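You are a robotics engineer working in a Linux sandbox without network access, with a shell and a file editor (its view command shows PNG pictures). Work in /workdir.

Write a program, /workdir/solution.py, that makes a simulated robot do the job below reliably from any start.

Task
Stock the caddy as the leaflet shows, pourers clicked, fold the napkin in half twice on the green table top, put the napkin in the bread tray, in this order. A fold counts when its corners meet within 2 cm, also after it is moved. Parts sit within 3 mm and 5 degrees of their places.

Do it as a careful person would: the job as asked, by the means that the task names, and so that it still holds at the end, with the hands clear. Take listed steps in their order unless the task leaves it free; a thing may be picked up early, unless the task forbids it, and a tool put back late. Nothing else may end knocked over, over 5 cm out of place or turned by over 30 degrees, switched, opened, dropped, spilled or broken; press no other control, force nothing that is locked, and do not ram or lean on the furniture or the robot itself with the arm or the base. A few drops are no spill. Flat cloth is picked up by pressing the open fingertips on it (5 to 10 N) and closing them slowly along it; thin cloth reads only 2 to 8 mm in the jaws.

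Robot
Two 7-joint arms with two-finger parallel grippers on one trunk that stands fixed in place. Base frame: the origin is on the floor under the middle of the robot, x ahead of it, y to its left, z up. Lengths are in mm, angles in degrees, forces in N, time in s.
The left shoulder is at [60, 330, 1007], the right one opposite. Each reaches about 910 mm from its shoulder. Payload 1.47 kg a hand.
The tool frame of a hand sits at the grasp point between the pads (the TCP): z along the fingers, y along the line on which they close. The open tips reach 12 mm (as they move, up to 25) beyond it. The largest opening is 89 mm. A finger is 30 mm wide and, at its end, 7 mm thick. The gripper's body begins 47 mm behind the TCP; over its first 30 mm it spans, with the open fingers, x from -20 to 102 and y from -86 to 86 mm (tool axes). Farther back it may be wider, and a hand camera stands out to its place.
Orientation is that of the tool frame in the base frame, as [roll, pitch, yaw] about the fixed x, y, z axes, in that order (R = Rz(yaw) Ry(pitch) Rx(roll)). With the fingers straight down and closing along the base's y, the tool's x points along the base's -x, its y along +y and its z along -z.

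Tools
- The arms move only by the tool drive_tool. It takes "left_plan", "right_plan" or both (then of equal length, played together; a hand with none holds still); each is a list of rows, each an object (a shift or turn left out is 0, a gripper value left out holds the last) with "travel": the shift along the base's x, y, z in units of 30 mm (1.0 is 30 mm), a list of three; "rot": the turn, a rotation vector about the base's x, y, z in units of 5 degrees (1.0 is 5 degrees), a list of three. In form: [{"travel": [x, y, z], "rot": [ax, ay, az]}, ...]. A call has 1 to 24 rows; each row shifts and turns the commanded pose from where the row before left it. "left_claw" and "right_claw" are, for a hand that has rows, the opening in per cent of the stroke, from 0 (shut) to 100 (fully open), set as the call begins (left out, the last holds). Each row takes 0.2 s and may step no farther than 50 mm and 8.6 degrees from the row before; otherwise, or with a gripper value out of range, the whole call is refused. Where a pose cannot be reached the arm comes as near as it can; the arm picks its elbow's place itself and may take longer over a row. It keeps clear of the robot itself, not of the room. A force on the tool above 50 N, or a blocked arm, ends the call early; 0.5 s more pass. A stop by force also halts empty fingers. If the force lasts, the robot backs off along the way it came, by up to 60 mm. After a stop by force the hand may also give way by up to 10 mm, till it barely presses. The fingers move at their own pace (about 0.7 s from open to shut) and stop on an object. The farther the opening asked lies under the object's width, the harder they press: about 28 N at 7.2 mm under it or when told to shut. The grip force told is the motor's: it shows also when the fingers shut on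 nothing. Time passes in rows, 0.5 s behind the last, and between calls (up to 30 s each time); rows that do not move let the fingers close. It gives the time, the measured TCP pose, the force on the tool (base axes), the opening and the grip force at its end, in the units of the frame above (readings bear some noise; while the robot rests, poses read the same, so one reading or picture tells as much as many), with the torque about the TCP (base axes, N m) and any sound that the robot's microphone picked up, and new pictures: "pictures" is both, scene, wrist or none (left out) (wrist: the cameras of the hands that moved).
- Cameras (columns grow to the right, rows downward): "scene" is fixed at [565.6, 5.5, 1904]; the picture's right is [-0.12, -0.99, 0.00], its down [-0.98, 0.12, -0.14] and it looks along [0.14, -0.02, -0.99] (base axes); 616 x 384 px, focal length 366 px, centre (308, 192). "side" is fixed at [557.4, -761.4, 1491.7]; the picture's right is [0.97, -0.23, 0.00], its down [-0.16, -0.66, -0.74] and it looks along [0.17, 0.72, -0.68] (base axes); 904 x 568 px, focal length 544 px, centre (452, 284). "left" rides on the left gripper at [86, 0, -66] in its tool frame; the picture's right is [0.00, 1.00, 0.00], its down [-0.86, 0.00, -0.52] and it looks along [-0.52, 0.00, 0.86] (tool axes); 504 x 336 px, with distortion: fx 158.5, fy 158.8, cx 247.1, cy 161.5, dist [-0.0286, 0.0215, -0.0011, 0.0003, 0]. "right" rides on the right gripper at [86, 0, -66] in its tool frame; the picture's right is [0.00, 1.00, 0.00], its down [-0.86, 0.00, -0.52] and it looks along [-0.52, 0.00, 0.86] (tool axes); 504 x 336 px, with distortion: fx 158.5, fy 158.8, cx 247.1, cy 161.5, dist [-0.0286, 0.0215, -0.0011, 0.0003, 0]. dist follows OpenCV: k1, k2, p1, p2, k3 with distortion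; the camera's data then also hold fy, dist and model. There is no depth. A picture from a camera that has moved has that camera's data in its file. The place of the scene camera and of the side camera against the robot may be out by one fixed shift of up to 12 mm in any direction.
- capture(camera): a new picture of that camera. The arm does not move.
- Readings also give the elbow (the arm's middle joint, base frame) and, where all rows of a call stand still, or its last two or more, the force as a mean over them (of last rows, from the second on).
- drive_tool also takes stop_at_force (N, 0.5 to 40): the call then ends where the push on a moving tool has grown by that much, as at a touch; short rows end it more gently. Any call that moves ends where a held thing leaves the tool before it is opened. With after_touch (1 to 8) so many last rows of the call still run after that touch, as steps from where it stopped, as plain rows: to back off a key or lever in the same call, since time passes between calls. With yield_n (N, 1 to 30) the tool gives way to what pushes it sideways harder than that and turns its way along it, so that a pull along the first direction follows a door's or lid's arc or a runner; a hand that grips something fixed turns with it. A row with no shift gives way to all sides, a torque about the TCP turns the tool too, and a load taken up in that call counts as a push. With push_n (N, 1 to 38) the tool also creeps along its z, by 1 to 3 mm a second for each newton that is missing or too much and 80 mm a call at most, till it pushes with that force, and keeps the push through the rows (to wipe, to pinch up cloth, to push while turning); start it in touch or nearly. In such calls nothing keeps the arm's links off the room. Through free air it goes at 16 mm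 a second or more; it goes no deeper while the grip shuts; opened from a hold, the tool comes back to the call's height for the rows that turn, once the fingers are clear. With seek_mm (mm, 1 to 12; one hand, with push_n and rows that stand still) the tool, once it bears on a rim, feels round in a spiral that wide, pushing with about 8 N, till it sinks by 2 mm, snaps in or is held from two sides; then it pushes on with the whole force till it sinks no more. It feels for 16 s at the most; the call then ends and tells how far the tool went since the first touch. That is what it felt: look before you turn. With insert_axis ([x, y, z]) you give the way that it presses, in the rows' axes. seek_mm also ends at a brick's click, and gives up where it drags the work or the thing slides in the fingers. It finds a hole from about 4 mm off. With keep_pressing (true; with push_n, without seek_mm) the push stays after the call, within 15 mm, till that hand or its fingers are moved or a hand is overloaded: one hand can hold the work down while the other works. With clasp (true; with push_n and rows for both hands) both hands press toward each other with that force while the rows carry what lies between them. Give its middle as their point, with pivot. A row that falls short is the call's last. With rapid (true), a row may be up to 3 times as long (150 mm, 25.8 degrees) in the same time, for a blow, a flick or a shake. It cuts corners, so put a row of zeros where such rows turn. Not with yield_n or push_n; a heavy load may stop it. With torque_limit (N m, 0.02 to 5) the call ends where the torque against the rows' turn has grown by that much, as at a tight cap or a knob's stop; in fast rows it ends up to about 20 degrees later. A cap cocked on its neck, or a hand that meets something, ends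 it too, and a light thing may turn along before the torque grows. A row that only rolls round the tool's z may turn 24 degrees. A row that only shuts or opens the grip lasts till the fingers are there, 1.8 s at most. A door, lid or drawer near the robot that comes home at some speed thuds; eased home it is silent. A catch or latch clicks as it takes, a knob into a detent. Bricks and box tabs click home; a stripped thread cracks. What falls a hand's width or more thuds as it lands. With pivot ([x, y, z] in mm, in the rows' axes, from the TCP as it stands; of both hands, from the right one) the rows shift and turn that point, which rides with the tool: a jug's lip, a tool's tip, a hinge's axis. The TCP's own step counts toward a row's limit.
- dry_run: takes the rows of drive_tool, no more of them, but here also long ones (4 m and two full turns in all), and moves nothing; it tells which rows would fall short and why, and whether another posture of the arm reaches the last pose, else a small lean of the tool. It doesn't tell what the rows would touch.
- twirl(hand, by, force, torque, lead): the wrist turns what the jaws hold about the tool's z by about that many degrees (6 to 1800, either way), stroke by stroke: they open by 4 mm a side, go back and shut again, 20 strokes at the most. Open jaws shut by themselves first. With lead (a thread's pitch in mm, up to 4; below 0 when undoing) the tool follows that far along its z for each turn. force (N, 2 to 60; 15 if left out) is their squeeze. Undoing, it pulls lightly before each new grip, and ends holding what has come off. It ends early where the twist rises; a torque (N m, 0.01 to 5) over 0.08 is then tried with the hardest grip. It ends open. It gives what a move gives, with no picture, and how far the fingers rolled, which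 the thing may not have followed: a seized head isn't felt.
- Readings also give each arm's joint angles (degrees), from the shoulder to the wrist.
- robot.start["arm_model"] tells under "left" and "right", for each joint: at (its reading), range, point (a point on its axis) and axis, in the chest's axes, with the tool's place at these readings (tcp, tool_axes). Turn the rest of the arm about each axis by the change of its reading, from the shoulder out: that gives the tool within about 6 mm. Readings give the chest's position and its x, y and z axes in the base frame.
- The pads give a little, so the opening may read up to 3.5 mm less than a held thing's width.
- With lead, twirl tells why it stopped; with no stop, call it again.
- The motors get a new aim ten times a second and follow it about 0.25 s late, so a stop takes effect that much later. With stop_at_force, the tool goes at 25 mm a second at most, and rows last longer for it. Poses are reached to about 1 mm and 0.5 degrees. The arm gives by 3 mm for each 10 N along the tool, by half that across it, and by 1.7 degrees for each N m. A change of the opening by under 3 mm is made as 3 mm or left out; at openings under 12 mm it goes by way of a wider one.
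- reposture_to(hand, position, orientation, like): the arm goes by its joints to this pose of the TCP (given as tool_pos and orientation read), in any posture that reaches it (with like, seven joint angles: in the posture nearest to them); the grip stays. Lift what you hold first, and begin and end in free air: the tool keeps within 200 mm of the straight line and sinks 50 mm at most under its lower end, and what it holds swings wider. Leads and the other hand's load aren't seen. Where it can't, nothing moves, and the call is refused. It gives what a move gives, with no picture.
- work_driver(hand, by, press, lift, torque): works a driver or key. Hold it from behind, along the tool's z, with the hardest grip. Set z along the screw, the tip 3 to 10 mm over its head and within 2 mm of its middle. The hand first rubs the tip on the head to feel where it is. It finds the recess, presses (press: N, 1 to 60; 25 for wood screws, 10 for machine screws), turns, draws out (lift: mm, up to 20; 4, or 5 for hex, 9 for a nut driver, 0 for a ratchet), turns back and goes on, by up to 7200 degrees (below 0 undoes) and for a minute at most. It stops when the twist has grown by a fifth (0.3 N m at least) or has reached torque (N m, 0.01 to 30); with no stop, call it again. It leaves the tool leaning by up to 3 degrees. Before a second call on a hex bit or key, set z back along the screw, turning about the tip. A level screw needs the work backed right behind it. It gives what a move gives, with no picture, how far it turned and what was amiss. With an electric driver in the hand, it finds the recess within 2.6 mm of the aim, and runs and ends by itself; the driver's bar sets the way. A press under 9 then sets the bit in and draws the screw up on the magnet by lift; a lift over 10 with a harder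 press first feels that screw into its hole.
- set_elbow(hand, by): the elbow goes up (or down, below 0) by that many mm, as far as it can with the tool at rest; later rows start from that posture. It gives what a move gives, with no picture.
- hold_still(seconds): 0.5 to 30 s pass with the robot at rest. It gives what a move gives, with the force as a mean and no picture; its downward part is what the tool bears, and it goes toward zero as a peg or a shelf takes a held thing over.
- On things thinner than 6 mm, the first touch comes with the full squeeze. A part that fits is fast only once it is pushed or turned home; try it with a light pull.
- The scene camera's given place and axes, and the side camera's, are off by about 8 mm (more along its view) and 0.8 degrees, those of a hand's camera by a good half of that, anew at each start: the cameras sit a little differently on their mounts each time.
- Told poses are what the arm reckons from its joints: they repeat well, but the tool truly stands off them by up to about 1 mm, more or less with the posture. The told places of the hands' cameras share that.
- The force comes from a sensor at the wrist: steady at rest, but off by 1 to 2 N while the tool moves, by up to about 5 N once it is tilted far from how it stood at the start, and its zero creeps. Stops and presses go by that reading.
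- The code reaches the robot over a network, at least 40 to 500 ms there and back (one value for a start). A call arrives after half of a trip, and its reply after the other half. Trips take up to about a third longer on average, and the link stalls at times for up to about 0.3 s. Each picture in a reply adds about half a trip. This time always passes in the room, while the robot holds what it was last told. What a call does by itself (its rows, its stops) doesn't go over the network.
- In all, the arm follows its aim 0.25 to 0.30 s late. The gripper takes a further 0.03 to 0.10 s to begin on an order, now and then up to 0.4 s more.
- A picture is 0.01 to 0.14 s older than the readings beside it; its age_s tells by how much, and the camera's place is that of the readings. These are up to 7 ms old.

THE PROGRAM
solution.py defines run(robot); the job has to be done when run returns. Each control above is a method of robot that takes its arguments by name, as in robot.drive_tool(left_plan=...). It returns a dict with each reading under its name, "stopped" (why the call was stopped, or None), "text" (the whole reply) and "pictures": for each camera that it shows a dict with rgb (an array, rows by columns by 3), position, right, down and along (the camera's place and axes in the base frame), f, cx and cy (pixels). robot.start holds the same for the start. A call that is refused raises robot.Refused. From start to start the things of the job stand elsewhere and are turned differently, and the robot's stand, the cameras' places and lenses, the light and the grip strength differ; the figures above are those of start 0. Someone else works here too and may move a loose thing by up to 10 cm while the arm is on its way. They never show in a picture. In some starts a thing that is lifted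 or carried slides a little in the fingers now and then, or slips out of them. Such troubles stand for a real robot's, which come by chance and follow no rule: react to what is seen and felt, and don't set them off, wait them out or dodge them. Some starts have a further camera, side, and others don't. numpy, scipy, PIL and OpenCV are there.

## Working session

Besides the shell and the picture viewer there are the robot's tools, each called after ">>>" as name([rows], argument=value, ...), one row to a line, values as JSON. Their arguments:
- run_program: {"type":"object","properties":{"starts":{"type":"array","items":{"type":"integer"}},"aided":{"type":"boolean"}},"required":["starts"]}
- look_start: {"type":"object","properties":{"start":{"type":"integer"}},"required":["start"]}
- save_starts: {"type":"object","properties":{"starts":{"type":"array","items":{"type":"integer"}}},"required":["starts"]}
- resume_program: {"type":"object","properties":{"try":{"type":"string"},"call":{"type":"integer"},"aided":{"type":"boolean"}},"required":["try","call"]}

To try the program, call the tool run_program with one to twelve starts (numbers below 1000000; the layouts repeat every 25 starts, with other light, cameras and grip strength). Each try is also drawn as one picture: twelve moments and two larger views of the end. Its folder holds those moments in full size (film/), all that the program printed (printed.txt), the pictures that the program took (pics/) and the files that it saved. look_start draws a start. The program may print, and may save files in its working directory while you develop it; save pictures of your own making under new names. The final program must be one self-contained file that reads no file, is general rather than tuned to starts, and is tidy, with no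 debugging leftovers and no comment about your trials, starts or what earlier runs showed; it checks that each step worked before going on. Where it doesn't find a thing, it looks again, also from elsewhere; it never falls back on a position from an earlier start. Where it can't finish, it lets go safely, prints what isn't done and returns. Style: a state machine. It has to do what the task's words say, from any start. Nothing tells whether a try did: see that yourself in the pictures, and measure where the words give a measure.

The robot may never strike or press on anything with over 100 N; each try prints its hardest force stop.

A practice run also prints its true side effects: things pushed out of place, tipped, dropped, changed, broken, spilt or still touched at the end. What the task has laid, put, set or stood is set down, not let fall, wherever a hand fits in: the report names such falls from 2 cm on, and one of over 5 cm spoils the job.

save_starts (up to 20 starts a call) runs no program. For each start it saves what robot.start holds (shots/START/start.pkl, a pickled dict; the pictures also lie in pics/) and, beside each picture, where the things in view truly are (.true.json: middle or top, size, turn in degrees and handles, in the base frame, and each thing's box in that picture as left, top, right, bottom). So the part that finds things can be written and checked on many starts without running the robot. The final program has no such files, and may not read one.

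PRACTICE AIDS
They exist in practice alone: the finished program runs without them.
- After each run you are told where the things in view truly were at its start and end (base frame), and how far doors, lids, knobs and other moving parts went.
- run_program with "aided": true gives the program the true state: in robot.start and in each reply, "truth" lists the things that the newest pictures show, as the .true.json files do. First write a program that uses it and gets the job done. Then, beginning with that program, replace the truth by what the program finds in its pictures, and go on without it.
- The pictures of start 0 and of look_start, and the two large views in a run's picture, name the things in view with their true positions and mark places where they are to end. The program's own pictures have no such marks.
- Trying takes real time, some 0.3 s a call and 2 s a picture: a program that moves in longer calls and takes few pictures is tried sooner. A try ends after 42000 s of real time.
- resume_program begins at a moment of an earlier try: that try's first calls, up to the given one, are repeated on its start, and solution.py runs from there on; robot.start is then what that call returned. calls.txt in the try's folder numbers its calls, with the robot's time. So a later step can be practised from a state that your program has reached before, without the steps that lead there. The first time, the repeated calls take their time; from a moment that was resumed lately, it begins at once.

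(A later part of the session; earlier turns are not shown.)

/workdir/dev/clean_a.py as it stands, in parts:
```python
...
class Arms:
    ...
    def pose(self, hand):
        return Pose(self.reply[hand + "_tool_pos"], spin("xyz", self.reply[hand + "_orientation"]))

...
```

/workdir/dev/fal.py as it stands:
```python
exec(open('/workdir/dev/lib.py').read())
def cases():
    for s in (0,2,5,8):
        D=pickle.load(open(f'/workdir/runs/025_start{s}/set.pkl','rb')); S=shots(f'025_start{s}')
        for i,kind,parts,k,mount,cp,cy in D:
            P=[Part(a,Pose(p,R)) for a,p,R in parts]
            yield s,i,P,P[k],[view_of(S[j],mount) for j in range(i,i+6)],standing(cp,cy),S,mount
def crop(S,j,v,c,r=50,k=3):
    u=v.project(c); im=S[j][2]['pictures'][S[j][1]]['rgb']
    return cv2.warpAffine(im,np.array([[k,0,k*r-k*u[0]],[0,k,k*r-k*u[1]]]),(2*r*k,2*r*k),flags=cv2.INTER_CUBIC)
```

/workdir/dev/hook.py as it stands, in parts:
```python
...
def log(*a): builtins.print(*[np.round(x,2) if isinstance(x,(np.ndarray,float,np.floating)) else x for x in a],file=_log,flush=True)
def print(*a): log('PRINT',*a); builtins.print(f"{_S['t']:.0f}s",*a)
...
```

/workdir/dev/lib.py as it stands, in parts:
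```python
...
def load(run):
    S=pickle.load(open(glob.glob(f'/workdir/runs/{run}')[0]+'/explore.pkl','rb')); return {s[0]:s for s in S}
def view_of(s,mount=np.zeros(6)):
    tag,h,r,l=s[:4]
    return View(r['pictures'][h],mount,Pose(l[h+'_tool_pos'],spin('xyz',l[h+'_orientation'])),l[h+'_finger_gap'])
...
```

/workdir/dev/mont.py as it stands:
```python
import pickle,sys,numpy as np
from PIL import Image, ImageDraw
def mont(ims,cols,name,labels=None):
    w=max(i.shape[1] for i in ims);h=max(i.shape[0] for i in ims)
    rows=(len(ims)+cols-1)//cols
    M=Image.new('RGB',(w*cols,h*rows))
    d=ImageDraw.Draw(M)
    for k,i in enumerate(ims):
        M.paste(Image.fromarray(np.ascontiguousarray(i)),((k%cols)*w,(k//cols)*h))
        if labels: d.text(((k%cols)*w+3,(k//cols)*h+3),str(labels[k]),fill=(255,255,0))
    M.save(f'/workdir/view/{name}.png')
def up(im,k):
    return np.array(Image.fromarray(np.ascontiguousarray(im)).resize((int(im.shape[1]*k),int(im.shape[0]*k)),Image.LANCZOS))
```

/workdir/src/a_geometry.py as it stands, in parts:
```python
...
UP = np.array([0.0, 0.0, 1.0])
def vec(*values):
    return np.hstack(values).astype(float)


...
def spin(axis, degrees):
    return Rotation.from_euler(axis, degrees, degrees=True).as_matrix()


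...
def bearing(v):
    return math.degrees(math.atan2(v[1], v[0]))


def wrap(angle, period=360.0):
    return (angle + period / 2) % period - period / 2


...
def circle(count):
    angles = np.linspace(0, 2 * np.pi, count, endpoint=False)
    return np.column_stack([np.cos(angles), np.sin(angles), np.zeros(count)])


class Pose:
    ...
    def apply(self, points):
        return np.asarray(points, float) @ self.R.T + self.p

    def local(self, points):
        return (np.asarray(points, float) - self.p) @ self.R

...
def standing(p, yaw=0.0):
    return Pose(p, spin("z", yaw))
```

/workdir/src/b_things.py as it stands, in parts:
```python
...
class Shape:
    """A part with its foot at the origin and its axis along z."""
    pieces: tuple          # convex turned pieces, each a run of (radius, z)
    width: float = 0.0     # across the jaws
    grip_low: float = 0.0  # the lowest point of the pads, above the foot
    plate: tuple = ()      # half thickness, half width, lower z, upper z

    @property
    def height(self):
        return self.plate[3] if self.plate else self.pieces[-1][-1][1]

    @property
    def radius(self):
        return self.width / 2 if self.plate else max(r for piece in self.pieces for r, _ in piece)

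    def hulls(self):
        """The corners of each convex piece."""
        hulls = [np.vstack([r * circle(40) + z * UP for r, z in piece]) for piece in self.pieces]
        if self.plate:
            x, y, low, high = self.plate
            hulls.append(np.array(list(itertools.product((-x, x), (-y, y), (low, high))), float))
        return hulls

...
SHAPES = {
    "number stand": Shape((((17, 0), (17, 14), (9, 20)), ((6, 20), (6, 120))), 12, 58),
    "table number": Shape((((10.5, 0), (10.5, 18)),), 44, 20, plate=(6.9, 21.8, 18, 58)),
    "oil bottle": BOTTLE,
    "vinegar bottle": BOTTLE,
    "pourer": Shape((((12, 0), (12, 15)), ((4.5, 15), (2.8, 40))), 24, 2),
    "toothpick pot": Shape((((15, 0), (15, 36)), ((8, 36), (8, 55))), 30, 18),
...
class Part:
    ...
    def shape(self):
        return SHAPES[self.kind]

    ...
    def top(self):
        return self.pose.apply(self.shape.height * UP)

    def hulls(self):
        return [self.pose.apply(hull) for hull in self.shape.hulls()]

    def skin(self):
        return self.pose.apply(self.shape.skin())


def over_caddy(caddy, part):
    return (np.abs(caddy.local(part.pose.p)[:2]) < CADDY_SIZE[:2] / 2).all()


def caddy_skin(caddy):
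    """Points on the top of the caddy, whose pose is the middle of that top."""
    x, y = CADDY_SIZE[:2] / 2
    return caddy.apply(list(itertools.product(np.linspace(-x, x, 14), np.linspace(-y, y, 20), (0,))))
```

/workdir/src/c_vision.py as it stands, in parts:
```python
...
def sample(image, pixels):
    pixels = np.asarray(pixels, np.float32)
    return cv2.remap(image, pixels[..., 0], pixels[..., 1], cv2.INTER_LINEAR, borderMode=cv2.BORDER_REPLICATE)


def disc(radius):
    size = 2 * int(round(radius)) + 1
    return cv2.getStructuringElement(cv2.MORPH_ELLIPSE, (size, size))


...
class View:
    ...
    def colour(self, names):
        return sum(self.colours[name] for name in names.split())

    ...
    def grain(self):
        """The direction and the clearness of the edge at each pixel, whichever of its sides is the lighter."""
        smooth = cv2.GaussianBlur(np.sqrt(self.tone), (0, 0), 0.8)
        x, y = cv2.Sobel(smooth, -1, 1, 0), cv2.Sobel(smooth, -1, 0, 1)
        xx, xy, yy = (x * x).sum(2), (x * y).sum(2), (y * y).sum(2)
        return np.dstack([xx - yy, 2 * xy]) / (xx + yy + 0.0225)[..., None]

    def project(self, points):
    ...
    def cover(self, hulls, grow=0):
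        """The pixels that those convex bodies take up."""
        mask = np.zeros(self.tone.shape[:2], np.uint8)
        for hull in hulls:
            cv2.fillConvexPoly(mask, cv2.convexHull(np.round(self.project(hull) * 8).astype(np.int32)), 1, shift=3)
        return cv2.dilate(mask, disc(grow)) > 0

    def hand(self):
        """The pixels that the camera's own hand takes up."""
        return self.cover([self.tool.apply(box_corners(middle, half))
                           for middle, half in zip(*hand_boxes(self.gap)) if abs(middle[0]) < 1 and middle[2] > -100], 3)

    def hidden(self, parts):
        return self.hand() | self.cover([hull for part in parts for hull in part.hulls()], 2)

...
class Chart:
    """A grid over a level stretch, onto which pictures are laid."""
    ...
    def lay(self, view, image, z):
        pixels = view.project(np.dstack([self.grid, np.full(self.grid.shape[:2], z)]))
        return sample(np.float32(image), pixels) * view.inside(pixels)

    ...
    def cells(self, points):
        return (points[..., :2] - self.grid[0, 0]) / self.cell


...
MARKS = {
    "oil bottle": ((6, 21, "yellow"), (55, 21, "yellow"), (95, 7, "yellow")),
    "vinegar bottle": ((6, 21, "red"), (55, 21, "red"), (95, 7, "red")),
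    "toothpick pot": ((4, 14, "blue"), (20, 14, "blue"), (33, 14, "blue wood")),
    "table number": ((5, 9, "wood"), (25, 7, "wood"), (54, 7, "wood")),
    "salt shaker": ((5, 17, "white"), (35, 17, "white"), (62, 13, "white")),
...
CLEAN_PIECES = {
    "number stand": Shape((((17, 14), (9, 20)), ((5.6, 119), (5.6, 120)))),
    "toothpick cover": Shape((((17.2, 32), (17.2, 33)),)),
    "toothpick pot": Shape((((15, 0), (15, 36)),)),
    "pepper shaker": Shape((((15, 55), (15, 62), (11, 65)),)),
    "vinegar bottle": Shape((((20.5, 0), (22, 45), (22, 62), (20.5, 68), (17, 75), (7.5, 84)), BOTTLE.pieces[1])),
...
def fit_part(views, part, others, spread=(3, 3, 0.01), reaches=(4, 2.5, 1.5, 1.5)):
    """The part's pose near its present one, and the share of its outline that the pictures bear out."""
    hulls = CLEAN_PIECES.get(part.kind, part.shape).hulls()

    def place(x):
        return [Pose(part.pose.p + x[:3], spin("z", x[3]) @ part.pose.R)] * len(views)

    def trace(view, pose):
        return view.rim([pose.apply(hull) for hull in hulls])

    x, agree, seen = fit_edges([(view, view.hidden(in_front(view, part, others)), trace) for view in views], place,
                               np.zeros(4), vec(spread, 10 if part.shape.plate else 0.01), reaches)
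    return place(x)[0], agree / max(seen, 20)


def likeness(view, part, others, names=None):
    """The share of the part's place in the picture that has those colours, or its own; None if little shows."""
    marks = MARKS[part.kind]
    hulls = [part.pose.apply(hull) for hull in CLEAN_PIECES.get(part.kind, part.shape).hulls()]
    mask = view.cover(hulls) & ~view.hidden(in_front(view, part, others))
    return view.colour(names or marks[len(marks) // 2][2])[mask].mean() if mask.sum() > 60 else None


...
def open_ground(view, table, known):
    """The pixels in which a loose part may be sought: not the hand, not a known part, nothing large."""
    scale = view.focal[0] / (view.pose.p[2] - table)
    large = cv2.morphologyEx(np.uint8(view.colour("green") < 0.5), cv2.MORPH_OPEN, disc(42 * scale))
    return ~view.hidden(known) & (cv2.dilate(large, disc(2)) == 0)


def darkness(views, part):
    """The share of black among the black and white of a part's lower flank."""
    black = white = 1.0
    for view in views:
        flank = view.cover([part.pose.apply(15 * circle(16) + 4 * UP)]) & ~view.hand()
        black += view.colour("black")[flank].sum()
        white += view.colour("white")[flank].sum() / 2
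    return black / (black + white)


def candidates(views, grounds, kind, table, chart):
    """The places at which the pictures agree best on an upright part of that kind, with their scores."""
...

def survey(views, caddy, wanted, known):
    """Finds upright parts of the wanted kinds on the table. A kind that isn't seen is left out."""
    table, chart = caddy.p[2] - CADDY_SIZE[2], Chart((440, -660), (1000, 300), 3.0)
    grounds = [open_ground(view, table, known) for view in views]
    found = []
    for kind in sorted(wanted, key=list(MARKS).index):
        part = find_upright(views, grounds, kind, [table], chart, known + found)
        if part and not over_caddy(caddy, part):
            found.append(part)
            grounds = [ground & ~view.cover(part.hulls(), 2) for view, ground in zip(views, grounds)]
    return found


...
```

```bash
cd /workdir; cp -r src dev/src_before_fallen; python3 - <<'E'
import re
def sub(f,a,b):
    s=open(f).read(); assert s.count(a)==1,(f,a,s.count(a)); open(f,'w').write(s.replace(a,b))
B='src/b_things.py'; C='src/c_vision.py'
sub(B,'''    plate: tuple = ()      # half thickness, half width, lower z, upper z
''','''    plate: tuple = ()      # half thickness, half width, lower z, upper z
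    lies_at: float = 90.0  # the lean of its axis when it lies on its side
''')
sub(B,'((6, 20), (6, 120))), 12, 58),','((6, 20), (6, 120))), 12, 58, lies_at=96),')
sub(B,'plate=(6.9, 21.8, 18, 58)),','plate=(6.9, 21.8, 18, 58), lies_at=93),')
sub(B,'((4.5, 15), (2.8, 40))), 24, 2),','((4.5, 15), (2.8, 40))), 24, 2, lies_at=108),')
sub(B,'''        return self.pose.apply(self.shape.height * UP)

''','''        return self.pose.apply(self.shape.height * UP)

    @property
    def middle(self):
        return (self.pose.p + self.top) / 2

    @property
    def fallen(self):
        return self.pose.lean > 45

    @property
    def floor(self):
        """The height of what it rests on."""
        return np.vstack(self.hulls())[:, 2].min()

''')
sub(B,'''def over_caddy(caddy, part):
    return (np.abs(caddy.local(part.pose.p)[:2])''','''def resting(kind, R, place):
    """The part in that orientation, resting on that place with its middle over it."""
    part = Part(kind, Pose(np.zeros(3), R))
    return Part(kind, Pose(place - vec(part.middle[:2], part.floor), R))


def lying(kind, heading, place):
    return resting(kind, spin("z", heading) @ spin("y", SHAPES[kind].lies_at), place)


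def over_caddy(caddy, part):
    return (np.abs(caddy.local(part.middle)[:2])''')
sub(C,'''    hulls = CLEAN_PIECES.get(part.kind, part.shape).hulls()

    def place''','''    hulls = (part.shape if part.fallen else CLEAN_PIECES.get(part.kind, part.shape)).hulls()

    def place''')
sub(C,"vec(spread, 10 if part.shape.plate else 0.01)","vec(spread, 10 if part.shape.plate or part.fallen else 0.01)")
sub(C,'''        flank = view.cover([part.pose.apply(15 * circle(16) + 4 * UP)]) & ~view.hand()
''','''        rings = np.vstack([15 * circle(16) + z * UP for z in (4, 40 if part.fallen else 4)])
        flank = view.cover([part.pose.apply(rings)]) & ~view.hand()
''')
sub(C,'''def survey(views''','''def lying_candidates(views, masks, kind, level, chart):
    """The ways of lying in which a part of that kind best fills a patch of its colours, with their scores."""
    names = " ".join({name for *_, names in MARKS[kind] for name in names.replace("white", "white black").split()})
    z = lying(kind, 0, level * UP).middle[2]
    votes, voters = (sum(chart.lay(view, vote(view) * mask, z) for view, mask in zip(views, masks))
                     for vote in (lambda view: view.colour(names), lambda view: 1))
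    peaks = []
    for heading in range(0, 360, 12):
        inside = np.zeros((51, 51), np.uint8)
        for hull in lying(kind, heading, np.zeros(3)).hulls():
            cv2.fillConvexPoly(inside, cv2.convexHull(np.int32(8 * (hull[:, :2] / chart.cell + 25.5))), 1, shift=3)
        around = cv2.dilate(inside, disc(2)) - inside
        own, other = (cv2.filter2D(votes, -1, kernel / kernel.sum()) / (cv2.filter2D(voters, -1, kernel / kernel.sum()) + 0.3)
                      for kernel in (inside, around))
        _, score, _, cell = cv2.minMaxLoc(own - other)
        peaks.append((score, heading, vec(chart.place(cell), level)))
    return [(score, lying(kind, heading + flip, place))
            for score, heading, place in sorted(peaks, key=lambda peak: -peak[0])[:3] if score > 0.25 for flip in (0, 180)]


def survey(views''')
E
cat > dev/f2.py <<'E'
exec(open('/workdir/dev/fal.py').read())
ch=Chart((440,-660),(1000,300),3.0)
for s,i,P,p,V,c,S,m in cases():
    if s==2 and i==145: continue
    V=V[:5]; t=time.time(); K=[q for q in P if q is not p]; table=c.p[2]-22
    masks=[~v.hidden(K) for v in V]; G=[open_ground(v,table,K) for v in V]
    R=[]
    for sc,q in lying_candidates(V,masks,p.kind,table,ch):
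        q.pose,sh=fit_part(V,q,K); R.append((sc+1.5*sh,sc,sh,q))
    U=[]
    for sc,pl in candidates(V,G,p.kind,table,ch):
        q=Part(p.kind,standing(pl))
        if q.shape.plate: q=max((Part(p.kind,standing(pl,y)) for y in range(-90,90,10)),key=lambda t:sum(likeness(v,t,K) or 0 for v in V))
        q.pose,sh=fit_part(V,q,K); U.append((sc+1.5*sh,sc,sh,q))
    def sh(r): return '-' if r is None else f"{r[0]:.2f}({r[1]:.2f} {r[2]:.2f}) d{np.linalg.norm((r[3].middle-p.middle)[:2]):.0f}"
    b=max(R,key=lambda r:r[0],default=None); u=max(U,key=lambda r:r[0],default=None)
    print(s,i,p.kind[-6:],'F' if p.fallen else 'u','| lying',sh(b),f"h{wrap(bearing(b[3].pose.R[:,2])-bearing(p.pose.R[:,2])):.0f}" if b and p.fallen else '','| up',sh(u),'WRONG' if ((b[0] if b else 0)>(u[0] if u else 0))!=p.fallen else '',flush=True)
E
time timeout 570 python3 dev/f2.py
```

```text
0 19  stand F | lying 1.45(0.47 0.65) d1 h-1 | up 0.91(0.22 0.46) d689 
0 26  stand u | lying 1.04(0.32 0.48) d801  | up 1.23(0.26 0.65) d2 
0 33 ck pot F | lying 1.60(0.57 0.69) d2 h-0 | up 1.39(0.71 0.45) d8 
0 40 ck pot u | lying 1.30(0.49 0.54) d654  | up 1.45(0.36 0.72) d1 
0 47 shaker F | lying 1.64(0.49 0.77) d2 h1 | up 1.26(0.54 0.48) d7 
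0 54 shaker u | lying 1.27(0.47 0.54) d4  | up 1.91(0.68 0.82) d1 
0 61 shaker F | lying 1.57(0.40 0.78) d2 h1 | up 1.05(0.31 0.49) d1 
0 68 shaker u | lying 1.12(0.38 0.49) d506  | up 1.34(0.63 0.47) d2 
0 75 pourer F | lying 1.77(0.56 0.81) d2 h3 | up 1.43(0.49 0.63) d10 
0 82 pourer u | lying 1.35(0.48 0.58) d13  | up 1.94(0.50 0.96) d2 
0 89  cover F | lying 1.27(0.39 0.59) d7 h-149 | up 1.55(0.28 0.85) d1 WRONG
0 96  cover F | lying 1.67(0.53 0.76) d1 h-177 | up 1.78(0.78 0.67) d1 WRONG
0 103  cover u | lying 0.88(0.37 0.34) d844  | up 1.86(0.63 0.82) d4 
2 19 bottle F | lying 1.52(0.63 0.59) d1 h2 | up 0.53(0.16 0.24) d20 
2 26 bottle u | lying 0.82(0.38 0.30) d32  | up 1.83(0.57 0.84) d2 
2 33  stand F | lying 1.38(0.37 0.67) d544 h136 | up 1.09(0.34 0.50) d531 
2 40  stand u | lying 1.36(0.37 0.66) d462  | up 1.57(0.43 0.76) d2 
2 47 ck pot F | lying 1.54(0.57 0.65) d3 h0 | up 1.21(0.69 0.34) d8 
2 54 ck pot u | lying 1.25(0.52 0.49) d17  | up 1.68(0.54 0.76) d4 
2 61 shaker F | lying 1.60(0.57 0.69) d2 h-3 | up 0.75(0.26 0.32) d3 
2 68 shaker u | lying 1.17(0.49 0.45) d402  | up 1.33(0.66 0.45) d2 
2 75 shaker F | lying 1.16(0.50 0.44) d418 h-24 | up 1.08(0.54 0.36) d15 
2 82 shaker F | lying 1.86(0.57 0.86) d1 h7 | up 1.06(0.57 0.33) d5 
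2 89 shaker u | lying 1.16(0.49 0.45) d444  | up 1.83(0.69 0.76) d1 
2 96 number F | lying 1.86(0.73 0.76) d1 h-1 | up 1.20(0.67 0.36) d11 
2 103 number u | lying 0.93(0.35 0.38) d243  | up 2.00(0.74 0.84) d2 
2 110 pourer F | lying 1.82(0.60 0.81) d1 h3 | up 1.19(0.40 0.53) d11 
2 117 pourer u | lying 1.35(0.50 0.57) d11  | up 1.89(0.50 0.93) d2 
2 124  cover F | lying 1.44(0.55 0.59) d0 h86 | up 1.65(0.72 0.62) d2 WRONG
2 131  cover u | lying 1.13(0.47 0.44) d3  | up 2.07(0.79 0.85) d1 
2 138 pourer F | lying 1.64(0.51 0.75) d1 h3 | up 1.43(0.53 0.60) d11 
5 19 bottle F | lying 1.49(0.58 0.61) d9 h1 | up - 
5 26 bottle u | lying 1.04(0.38 0.44) d7  | up 1.57(0.55 0.68) d4 
5 33  stand F | lying 1.28(0.45 0.55) d536 h-110 | up 0.75(0.18 0.38) d842 
5 40  stand u | lying 1.29(0.46 0.55) d318  | up 1.53(0.44 0.72) d3 
5 47 shaker F | lying 1.54(0.47 0.72) d4 h-175 | up 1.02(0.34 0.45) d6 
5 54 shaker u | lying 1.04(0.42 0.41) d402  | up 1.45(0.65 0.54) d1 
5 61  cover F | lying 1.39(0.55 0.56) d4 h-65 | up 1.42(0.73 0.46) d2 WRONG
5 68  cover u | lying 1.22(0.49 0.49) d11  | up 2.26(0.84 0.94) d4 
5 75 shaker F | lying 1.60(0.46 0.76) d3 h1 | up 1.47(0.72 0.50) d3 
5 82 shaker u | lying 1.11(0.40 0.47) d396  | up 1.79(0.67 0.74) d2 
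5 89 number F | lying 1.53(0.60 0.62) d3 h-2 | up 1.52(0.74 0.52) d15 
5 96 number u | lying 1.08(0.35 0.49) d490  | up 1.80(0.73 0.71) d3 
5 103 pourer F | lying 1.51(0.56 0.63) d4 h-4 | up 1.39(0.42 0.64) d13 
5 110 pourer u | lying 1.30(0.46 0.56) d11  | up 1.68(0.42 0.84) d3 
8 19  stand F | lying 1.42(0.44 0.65) d465 h180 | up 0.64(0.19 0.30) d829 
8 26  stand u | lying 1.41(0.44 0.65) d379  | up 1.52(0.45 0.71) d2 
8 33 ck pot F | lying 1.60(0.52 0.72) d3 h0 | up 1.30(0.60 0.47) d12 
8 40 ck pot u | lying 1.13(0.47 0.44) d17  | up 1.73(0.54 0.80) d3 
8 47 shaker F | lying 1.49(0.53 0.64) d7 h-177 | up 0.83(0.32 0.34) d4 
8 54 shaker u | lying 1.26(0.48 0.52) d13  | up 1.46(0.63 0.55) d3 
8 61 shaker F | lying 0.94(0.43 0.34) d626 h-40 | up 0.99(0.43 0.37) d7 WRONG
8 68 shaker u | lying 1.18(0.44 0.50) d408  | up 2.04(0.75 0.86) d2 
8 75 number F | lying 1.91(0.72 0.80) d2 h-0 | up 1.32(0.77 0.37) d6 
8 82 number u | lying 0.99(0.35 0.43) d471  | up 2.01(0.76 0.83) d2 
8 89 pourer F | lying 1.72(0.50 0.81) d2 h-0 | up 1.44(0.49 0.63) d10 
8 96 pourer F | lying 1.81(0.57 0.83) d3 h0 | up 1.41(0.51 0.60) d11 
8 103 pourer u | lying 1.16(0.47 0.46) d9  | up 1.88(0.46 0.95) d2 
8 110  cover F | lying 1.05(0.44 0.41) d7 h105 | up 1.41(0.65 0.51) d2 WRONG
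8 117  cover F | lying 1.36(0.52 0.56) d2 h-94 | up 1.63(0.80 0.55) d3 WRONG
8 124  cover F | lying 1.15(0.51 0.43) d7 h88 | up 1.81(0.78 0.69) d3 WRONG
real	1m24.381s
user	1m23.567s
sys	0m0.233s
```

```bash
cd /workdir; cat > dev/f2.py <<'E'
exec(open('/workdir/dev/fal.py').read())
ch=Chart((440,-660),(1000,300),3.0)
def fill(V,G,q):
    names = " ".join({name for *_, names in MARKS[q.kind] for name in names.replace("white", "white black").split()})
    hit=tot=0
    for v,g in zip(V,G):
        core=v.cover([q.pose.apply(h) for h in (q.shape if q.fallen else CLEAN_PIECES.get(q.kind,q.shape)).hulls()])&g
        ring=v.cover(q.hulls(),8)&~v.cover(q.hulls(),1)&g
        c=v.colour(names); hit+=c[core].sum(); tot+=core.sum()+c[ring].sum()
    return hit/(tot+30)
for s,i,P,p,V,c,S,m in cases():
    if s==2 and i==145: continue
    V=V[:5]; t=time.time(); K=[q for q in P if q is not p]; table=c.p[2]-22
    G=[open_ground(v,table,K) for v in V]
    R=[]
    for sc,q in lying_candidates(V,G,p.kind,table,ch):
        q.pose,sh=fit_part(V,q,K); f=fill(V,G,q); R.append((f+sh,f,sh,q,sc))
    U=[]
    for sc,pl in candidates(V,G,p.kind,table,ch):
        q=Part(p.kind,standing(pl))
        if q.shape.plate: q=max((Part(p.kind,standing(pl,y)) for y in range(-90,90,10)),key=lambda t:sum(likeness(v,t,K) or 0 for v in V))
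        q.pose,sh=fit_part(V,q,K); f=fill(V,G,q); U.append((f+sh,f,sh,q,sc))
    def sh(r): return '-' if r is None else f"{r[0]:.2f}({r[1]:.2f} {r[2]:.2f} s{r[4]:.2f}) d{np.linalg.norm((r[3].middle-p.middle)[:2]):.0f}"
    b=max(R,key=lambda r:r[0],default=None); u=max(U,key=lambda r:r[0],default=None)
    print(s,i,p.kind[-6:],'F' if p.fallen else 'u','| lying',sh(b),f"h{wrap(bearing(b[3].pose.R[:,2])-bearing(p.pose.R[:,2])):.0f}" if b and p.fallen else '','| up',sh(u),'WRONG' if ((b[0] if b else 0)>(u[0] if u else 0))!=p.fallen else '',flush=True)
E
time timeout 570 python3 dev/f2.py
```

```text
0 19  stand F | lying 1.31(0.66 0.65 s0.39) d1 h-1 | up 1.06(0.63 0.43 s0.21) d754 
0 26  stand u | lying 0.98(0.51 0.46 s0.39) d478  | up 1.35(0.70 0.65 s0.26) d2 
0 33 ck pot F | lying 1.46(0.77 0.69 s0.57) d2 h-0 | up 1.12(0.68 0.45 s0.71) d8 
0 40 ck pot u | lying 0.91(0.47 0.44 s0.42) d12  | up 1.38(0.65 0.72 s0.36) d1 
0 47 shaker F | lying 1.57(0.80 0.77 s0.47) d2 h1 | up 1.05(0.57 0.48 s0.54) d7 
0 54 shaker u | lying 1.14(0.60 0.54 s0.46) d15  | up 1.64(0.82 0.82 s0.68) d1 
0 61 shaker F | lying 1.44(0.67 0.78 s0.48) d2 h1 | up 0.82(0.33 0.49 s0.31) d1 
0 68 shaker u | lying 0.93(0.49 0.44 s0.36) d5  | up 1.29(0.82 0.47 s0.63) d2 
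0 75 pourer F | lying 1.46(0.65 0.81 s0.56) d2 h3 | up 1.20(0.57 0.63 s0.49) d10 
0 82 pourer u | lying 0.89(0.49 0.39 s0.55) d374  | up 1.54(0.58 0.96 s0.50) d2 
0 89  cover F | lying 0.91(0.52 0.40 s0.43) d645 h-28 | up 1.61(0.76 0.85 s0.28) d1 WRONG
0 96  cover F | lying 1.45(0.70 0.76 s0.53) d1 h-177 | up 1.43(0.76 0.67 s0.78) d1 
0 103  cover u | lying 0.81(0.50 0.32 s0.45) d841  | up 1.55(0.73 0.82 s0.63) d4 
2 19 bottle F | lying 1.25(0.66 0.59 s0.63) d1 h2 | up 0.67(0.42 0.24 s0.16) d20 
2 26 bottle u | lying 0.78(0.48 0.30 s0.38) d32  | up 1.54(0.70 0.84 s0.57) d2 
2 33  stand F | lying 1.26(0.66 0.60 s0.39) d525 h-54 | up 0.95(0.56 0.39 s0.37) d481 
2 40  stand u | lying 1.24(0.66 0.58 s0.39) d439  | up 1.45(0.69 0.76 s0.43) d2 
2 47 ck pot F | lying 1.39(0.75 0.65 s0.57) d3 h0 | up 0.99(0.65 0.34 s0.69) d8 
2 54 ck pot u | lying 1.19(0.70 0.49 s0.53) d17  | up 1.50(0.75 0.76 s0.54) d4 
2 61 shaker F | lying 1.42(0.73 0.69 s0.55) d2 h-3 | up 0.74(0.42 0.32 s0.26) d3 
2 68 shaker u | lying 1.13(0.67 0.45 s0.49) d407  | up 1.25(0.81 0.45 s0.66) d2 
2 75 shaker F | lying 1.11(0.66 0.44 s0.49) d418 h-24 | up 1.06(0.66 0.40 s0.28) d410 
2 82 shaker F | lying 1.70(0.84 0.86 s0.56) d1 h7 | up 1.06(0.66 0.40 s0.27) d323 
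2 89 shaker u | lying 1.12(0.67 0.45 s0.49) d444  | up 1.58(0.82 0.76 s0.69) d1 
2 96 number F | lying 1.60(0.84 0.76 s0.60) d1 h-1 | up 0.83(0.47 0.36 s0.67) d11 
2 103 number u | lying 0.65(0.41 0.24 s0.33) d20  | up 1.65(0.80 0.84 s0.74) d2 
2 110 pourer F | lying 1.49(0.68 0.81 s0.58) d1 h3 | up 1.08(0.55 0.53 s0.40) d11 
2 117 pourer u | lying 0.85(0.63 0.21 s0.56) d641  | up 1.54(0.61 0.93 s0.50) d2 
2 124  cover F | lying 1.24(0.65 0.59 s0.55) d0 h86 | up 1.43(0.80 0.62 s0.72) d2 WRONG
2 131  cover u | lying 1.08(0.64 0.44 s0.54) d3  | up 1.68(0.83 0.85 s0.79) d1 
2 138 pourer F | lying 0.85(0.63 0.22 s0.54) d448 h56 | up 1.18(0.58 0.60 s0.53) d11 WRONG
5 19 bottle F | lying 1.23(0.62 0.61 s0.58) d9 h1 | up - 
5 26 bottle u | lying 0.91(0.48 0.43 s0.39) d31  | up 1.36(0.67 0.68 s0.55) d4 
5 33  stand F | lying 1.00(0.60 0.40 s0.43) d3 h1 | up 1.01(0.63 0.38 s0.18) d842 WRONG
5 40  stand u | lying 0.87(0.44 0.42 s0.40) d278  | up 1.49(0.77 0.72 s0.44) d3 
5 47 shaker F | lying 1.45(0.73 0.72 s0.46) d4 h-175 | up 0.71(0.25 0.45 s0.34) d6 
5 54 shaker u | lying 0.94(0.49 0.45 s0.38) d5  | up 1.37(0.83 0.54 s0.65) d1 
5 61  cover F | lying 1.20(0.64 0.56 s0.55) d4 h-65 | up 1.17(0.71 0.46 s0.73) d2 
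5 68  cover u | lying 1.03(0.54 0.49 s0.49) d11  | up 1.80(0.85 0.94 s0.84) d4 
5 75 shaker F | lying 1.54(0.78 0.76 s0.46) d3 h1 | up 1.10(0.61 0.50 s0.72) d3 
5 82 shaker u | lying 1.13(0.63 0.50 s0.44) d15  | up 1.53(0.79 0.74 s0.67) d2 
5 89 number F | lying 1.48(0.85 0.63 s0.63) d3 h-1 | up 1.22(0.70 0.52 s0.74) d15 
5 96 number u | lying 0.80(0.37 0.42 s0.30) d4  | up 1.45(0.74 0.71 s0.73) d3 
5 103 pourer F | lying 1.27(0.63 0.63 s0.56) d4 h-4 | up 1.20(0.56 0.64 s0.42) d13 
5 110 pourer u | lying 0.97(0.60 0.37 s0.55) d810  | up 1.33(0.49 0.84 s0.42) d3 
8 19  stand F | lying 0.88(0.53 0.35 s0.49) d21 h174 | up 0.96(0.65 0.30 s0.19) d829 WRONG
8 26  stand u | lying 0.78(0.44 0.34 s0.39) d51  | up 1.50(0.78 0.71 s0.45) d2 
8 33 ck pot F | lying 1.49(0.77 0.72 s0.52) d3 h0 | up 1.07(0.60 0.47 s0.60) d12 
8 40 ck pot u | lying 1.05(0.60 0.44 s0.47) d17  | up 1.54(0.75 0.80 s0.54) d3 
8 47 shaker F | lying 1.40(0.76 0.64 s0.52) d7 h-177 | up 0.67(0.34 0.34 s0.32) d4 
8 54 shaker u | lying 1.20(0.66 0.54 s0.47) d13  | up 1.26(0.71 0.55 s0.63) d3 
8 61 shaker F | lying 1.51(0.67 0.84 s0.55) d2 h-0 | up 1.00(0.63 0.37 s0.43) d7 
8 68 shaker u | lying 0.95(0.58 0.37 s0.44) d3  | up 1.71(0.85 0.86 s0.75) d2 
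8 75 number F | lying 1.64(0.84 0.80 s0.68) d2 h-0 | up 0.91(0.55 0.37 s0.77) d6 
8 82 number u | lying 0.62(0.37 0.24 s0.32) d19  | up 1.60(0.77 0.83 s0.76) d2 
8 89 pourer F | lying 0.89(0.59 0.30 s0.57) d445 h-5 | up 1.23(0.60 0.63 s0.49) d10 WRONG
8 96 pourer F | lying 1.51(0.69 0.83 s0.57) d3 h0 | up 1.20(0.59 0.60 s0.51) d11 
8 103 pourer u | lying 0.92(0.62 0.30 s0.58) d473  | up 1.49(0.54 0.95 s0.46) d2 
8 110  cover F | lying 1.06(0.65 0.41 s0.49) d7 h105 | up 1.25(0.74 0.51 s0.65) d2 WRONG
8 117  cover F | lying 1.25(0.68 0.56 s0.58) d2 h-94 | up 1.33(0.77 0.55 s0.80) d3 WRONG
8 124  cover F | lying 1.02(0.59 0.43 s0.57) d7 h88 | up 1.49(0.80 0.69 s0.78) d3 WRONG
real	1m27.736s
user	1m26.750s
sys	0m0.227s
```

```bash
cd /workdir; cat > dev/f3.py <<'E'
exec(open('/workdir/dev/fal.py').read())
ch=Chart((440,-660),(1000,300),3.0); ims=[];tt=[]
for s,i,P,p,V,c,S,m in cases():
    if (s,i) not in [(2,33),(2,75),(2,138),(5,33),(8,19),(8,89)]: continue
    V=V[:5]; K=[q for q in P if q is not p]; table=c.p[2]-22
    G=[open_ground(v,table,K) for v in V]
    z=table+12
    den=sum(ch.lay(v,g,z) for v,g in zip(V,G))
    im=sum(ch.lay(v,S[i+j][2]['pictures']['right']['rgb']*g[...,None],z) if 0 else np.dstack([ch.lay(v,S[i+j][2]['pictures']['right']['rgb'][...,k]*g,z) for k in range(3)]) for j,(v,g) in enumerate(zip(V,G)))/(den[...,None]+1e-3)
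    im=np.ascontiguousarray(np.uint8(im)); im=up(im,2)
    for sc,q in lying_candidates(V,G,p.kind,table,ch):
        cv2.circle(im,tuple(int(a) for a in 2*ch.cells(q.middle)),9,(255,0,0),1)
    cv2.circle(im,tuple(int(a) for a in 2*ch.cells(p.middle)),14,(0,255,255),1)
    ims.append(im[::-1,::-1].transpose(1,0,2)); tt.append(f'{s} {i} {p.kind}')
mont(ims,2,'a',tt)
E
python3 dev/f3.py
```

```text
(no output)
```

View /workdir/view/a.png

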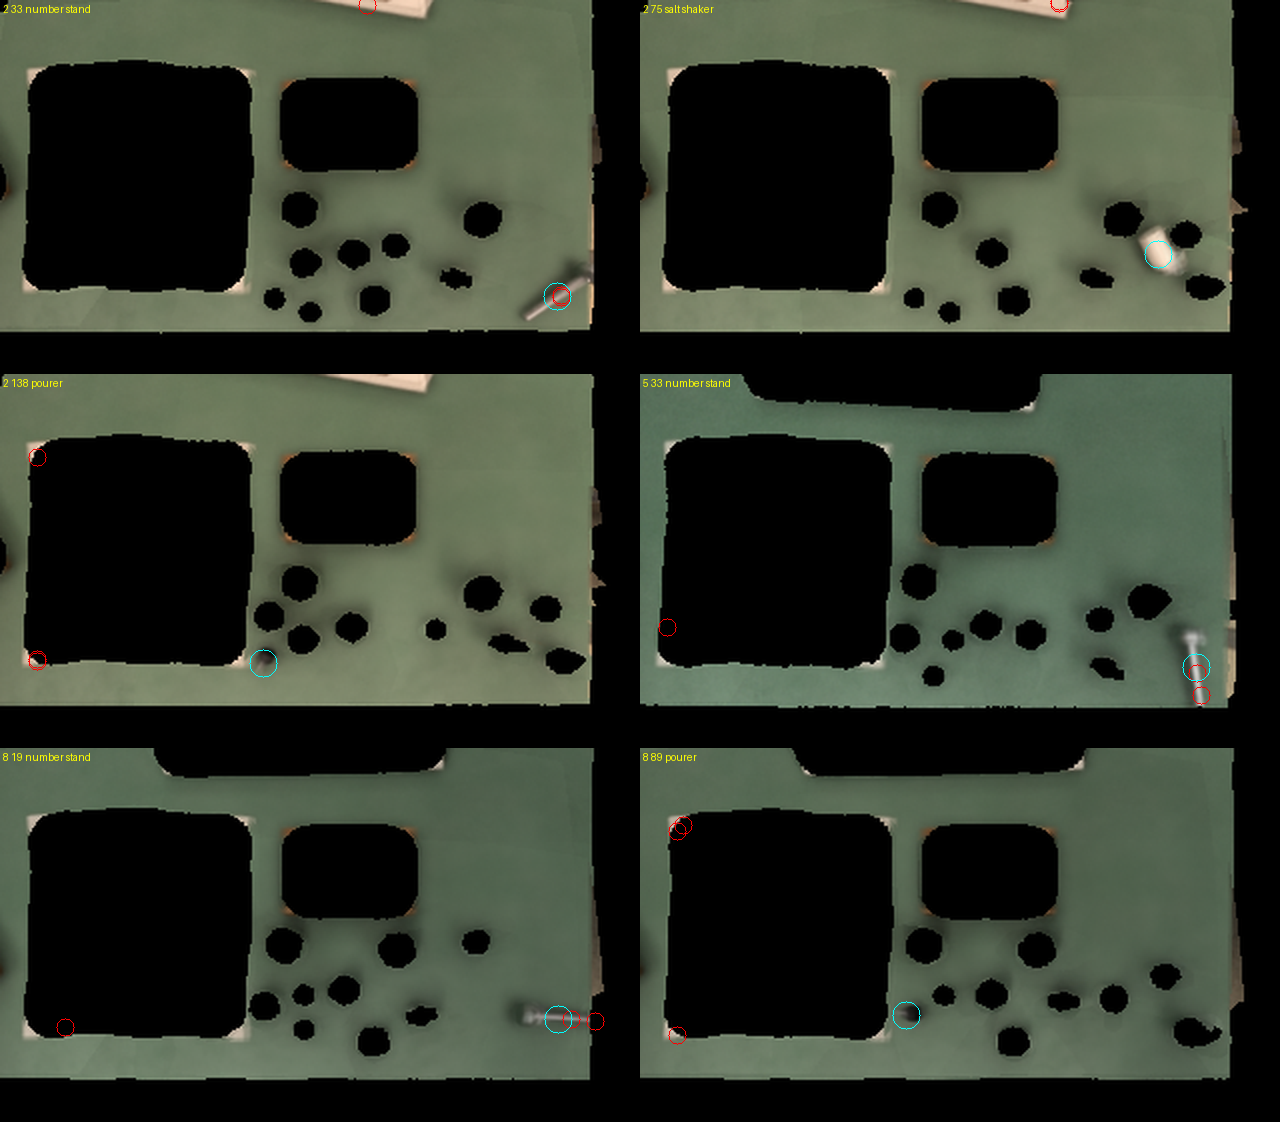

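```bash
cd /workdir; cat > dev/f4.py <<'E'
exec(open('/workdir/dev/fal.py').read())
def stats(v,mid,table):
    top=vec(mid[:2],table+33)
    m=v.cover([top+13*circle(16)])
    g=cv2.GaussianBlur(np.log(v.tone[...,1]),(0,0),0.8)[m]
    ys,xs=np.nonzero(m); A=np.c_[xs,ys,np.ones(len(xs))]; r=g-A@np.linalg.lstsq(A,g,rcond=None)[0]
    gr=v.grain[m].mean(0)
    return f"std {g.std():.3f} res {r.std():.3f} mean {g.mean():.2f} grain {np.linalg.norm(gr):.2f}",gr
seen=set()
for s,i,P,p,V,c,S,m in cases():
    if 'cover' in p.kind:
        v=V[5]; t,gr=stats(v,p.middle,c.p[2]-22)
        a=math.atan2(gr[1],gr[0])/2; d=v.project(p.top)-v.project(p.pose.p)
        # groove profile
        prof=[]
        if 45<p.pose.lean<135:
            ax=p.pose.R[:,2]; side=np.cross(UP,ax)
            q=Part(p.kind,p.pose); q.pose,sh=fit_part([v],q,[])
            for z in np.arange(-2,36,2.):
                pts=np.array([q.pose.apply(z*UP)+18*(UP*math.cos(w)+side*math.sin(w)) for w in np.linspace(-.7,.7,15)])
                prof.append(int(100*sample(v.tone[...,1],v.project(pts)[None]).mean()))
        print(s,i,round(p.pose.lean),t,'axis err %.0f'%wrap(math.degrees(a)+90-bearing(d),180),prof)
for run in sorted(glob.glob('/workdir/runs/020_*')+glob.glob('/workdir/runs/019_*')):
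    S=pickle.load(open(run+'/explore.pkl','rb')); L=open(run+'/log.txt').read()
    import re
    mount=np.array(re.search(r'calibrate \[(.*?)\]',L).group(1).split(),float)
    mm=re.search(r'Stocking.choose toothpick cover.*?shot (\d+)',L,re.S)
    if not mm: continue
    sh=S[int(mm.group(1))]; v=view_of(sh,mount); t=[t for t in sh[2]['truth'] if t['name']=='toothpick cover']
    tb=float(re.search(r'calibrate \[.*?\] \[(.*?)\]',L).group(1).split()[2])-22
    if t:
        q=Part('toothpick cover',standing(vec(t[0]['centre'][:2],tb))); q.pose,share=fit_part([v],q,[])
        print(run[-7:],t[0]['tilt'],round(share,2),stats(v,q.middle,tb)[0])
E
python3 dev/f4.py
```

```text
0 89 180 std 0.245 res 0.240 mean -0.84 grain 0.09 axis err -19 []
0 96 90 std 0.231 res 0.183 mean 0.18 grain 0.44 axis err 2 [48, 80, 124, 126, 120, 91, 118, 123, 123, 124, 125, 126, 126, 128, 130, 130, 124, 99, 77]
0 103 0 std 0.056 res 0.026 mean 0.14 grain 0.15 axis err -22 []
2 124 90 std 0.276 res 0.258 mean 0.19 grain 0.66 axis err 1 [67, 88, 117, 122, 117, 106, 117, 121, 121, 120, 121, 121, 121, 120, 120, 117, 111, 96, 82]
2 131 0 std 0.060 res 0.033 mean 0.03 grain 0.20 axis err 34 []
5 61 90 std 0.330 res 0.180 mean 0.16 grain 0.71 axis err -16 [61, 70, 89, 110, 119, 118, 114, 113, 119, 121, 120, 118, 118, 118, 117, 117, 114, 109, 101]
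5 68 0 std 0.067 res 0.025 mean 0.15 grain 0.21 axis err -49 []
8 110 90 std 0.368 res 0.364 mean 0.15 grain 0.60 axis err 4 [77, 100, 130, 132, 127, 109, 125, 129, 127, 126, 123, 121, 120, 118, 118, 115, 107, 93, 74]
8 117 90 std 0.225 res 0.192 mean 0.22 grain 0.56 axis err -2 [55, 82, 123, 126, 124, 105, 121, 127, 127, 127, 128, 128, 129, 131, 132, 131, 120, 104, 79]
8 124 90 std 0.334 res 0.259 mean 0.26 grain 0.65 axis err -4 [72, 96, 138, 142, 136, 112, 128, 137, 136, 136, 135, 135, 136, 135, 135, 132, 122, 101, 68]
start75 0 1.0 std 0.132 res 0.033 mean 0.13 grain 0.52
start76 0 1.0 std 0.140 res 0.026 mean 0.18 grain 0.58
start77 0 0.97 std 0.161 res 0.032 mean 0.19 grain 0.56
start78 0 1.0 std 0.126 res 0.032 mean 0.10 grain 0.49
start79 0 0.97 std 0.161 res 0.035 mean 0.14 grain 0.54
start80 0 1.0 std 0.125 res 0.017 mean 0.19 grain 0.60
start81 0 1.0 std 0.139 res 0.014 mean 0.18 grain 0.62
start82 0 1.0 std 0.098 res 0.017 mean 0.25 grain 0.46
start83 0 0.95 std 0.134 res 0.021 mean 0.16 grain 0.61
start84 0 1.0 std 0.092 res 0.014 mean 0.20 grain 0.43
start85 0 0.95 std 0.146 res 0.022 mean 0.18 grain 0.58
start86 0 1.0 std 0.162 res 0.027 mean 0.22 grain 0.66
```

```bash
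cd /workdir; ls runs/022_start123 runs/022_start123/pics | head -20; ls runs/022_start123/pics | wc -l; ls runs/022_start123/pics | tail -30 | tr '\n' ' '; cat runs/022_start123/printed.txt; cat runs/022_start120/printed.txt; cat dev/m2.py
```

```text
runs/022_start123:
calls.txt
film
film.png
pics
printed.txt
solution.py

runs/022_start123/pics:
000_left.json
000_left.png
000_right.json
000_right.png
000_scene.json
000_scene.png
000_side.json
000_side.png
005_right.json
005_right.png
007_right.json
176
302_right.json 302_right.png 304_right.json 304_right.png 306_right.json 306_right.png 309_right.json 309_right.png 312_right.json 312_right.png 314_right.json 314_right.png 316_right.json 316_right.png 318_right.json 318_right.png 322_right.json 322_right.png 326_right.json 326_right.png 328_right.json 328_right.png 330_right.json 330_right.png 332_right.json 332_right.png 334_right.json 334_right.png 338_right.json 338_right.png The toothpick cover has left the jaws.
Stopped: could not find room to take the toothpick cover. Not done: the toothpick cover (front middle), the salt shaker (front left), the pepper shaker (front right), the first fold, the second fold, laying the napkin in the tray
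The table number has left the jaws.
Stopped: could not find the table number. Not done: the table number (back middle), the oil bottle (back left), the vinegar bottle (back right), the pourer (back left), the pourer (back right), the toothpick pot (front middle), the toothpick cover (front middle), the salt shaker (front left), the pepper shaker (front right), the first fold, the second fold, laying the napkin in the tray
import sys,glob; sys.path.insert(0,'/workdir/dev')
import cv2,numpy as np
from mont import *
ims=[];tt=[]
for run,idx in eval(sys.argv[1]):
    P=sorted(glob.glob(f'/workdir/runs/{run}/pics/*.png'))
    for i in idx:
        ims.append(cv2.imread(P[i])[...,::-1]); tt.append(f'{run} {i} {P[i].split("/")[-1]}')
mont(ims,3,'a',tt)
```

```bash
cd /workdir; python3 - <<'E'
import glob
P=sorted(glob.glob('/workdir/runs/022_start123/pics/*.png')); print(len(P),[p[-13:-10] for p in P[-26:]])
E
python3 dev/m2.py "[('022_start123',[-22,-21,-20,-19,-18,-1])]"; tail -75 runs/022_start123/calls.txt | cut -c1-130 | head -30
```

```text
88 ['259', '262', '272', '274', '279', '282', '287', '290', '296', '298', '300', '302', '304', '306', '309', '312', '314', '316', '318', '322', '326', '328', '330', '332', '334', '338']
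224 309.7 s capture
225 313.3 s drive_tool
226 314.5 s drive_tool
227 314.7 s capture
228 318.0 s drive_tool
229 319.0 s drive_tool
230 320.0 s drive_tool
231 322.6 s drive_tool
232 323.6 s drive_tool
233 324.8 s drive_tool
234 326.9 s drive_tool
235 328.3 s drive_tool
236 328.6 s capture
237 330.4 s drive_tool
238 330.6 s capture
239 332.4 s drive_tool
240 335.6 s reposture_to
241 337.4 s drive_tool
242 337.6 s capture
243 338.9 s dry_run
244 341.0 s drive_tool
245 341.3 s capture
246 342.9 s drive_tool
247 344.1 s drive_tool
248 345.5 s drive_tool
249 346.4 s drive_tool
250 346.7 s capture
251 348.1 s drive_tool
252 349.1 s drive_tool
253 349.3 s capture
```

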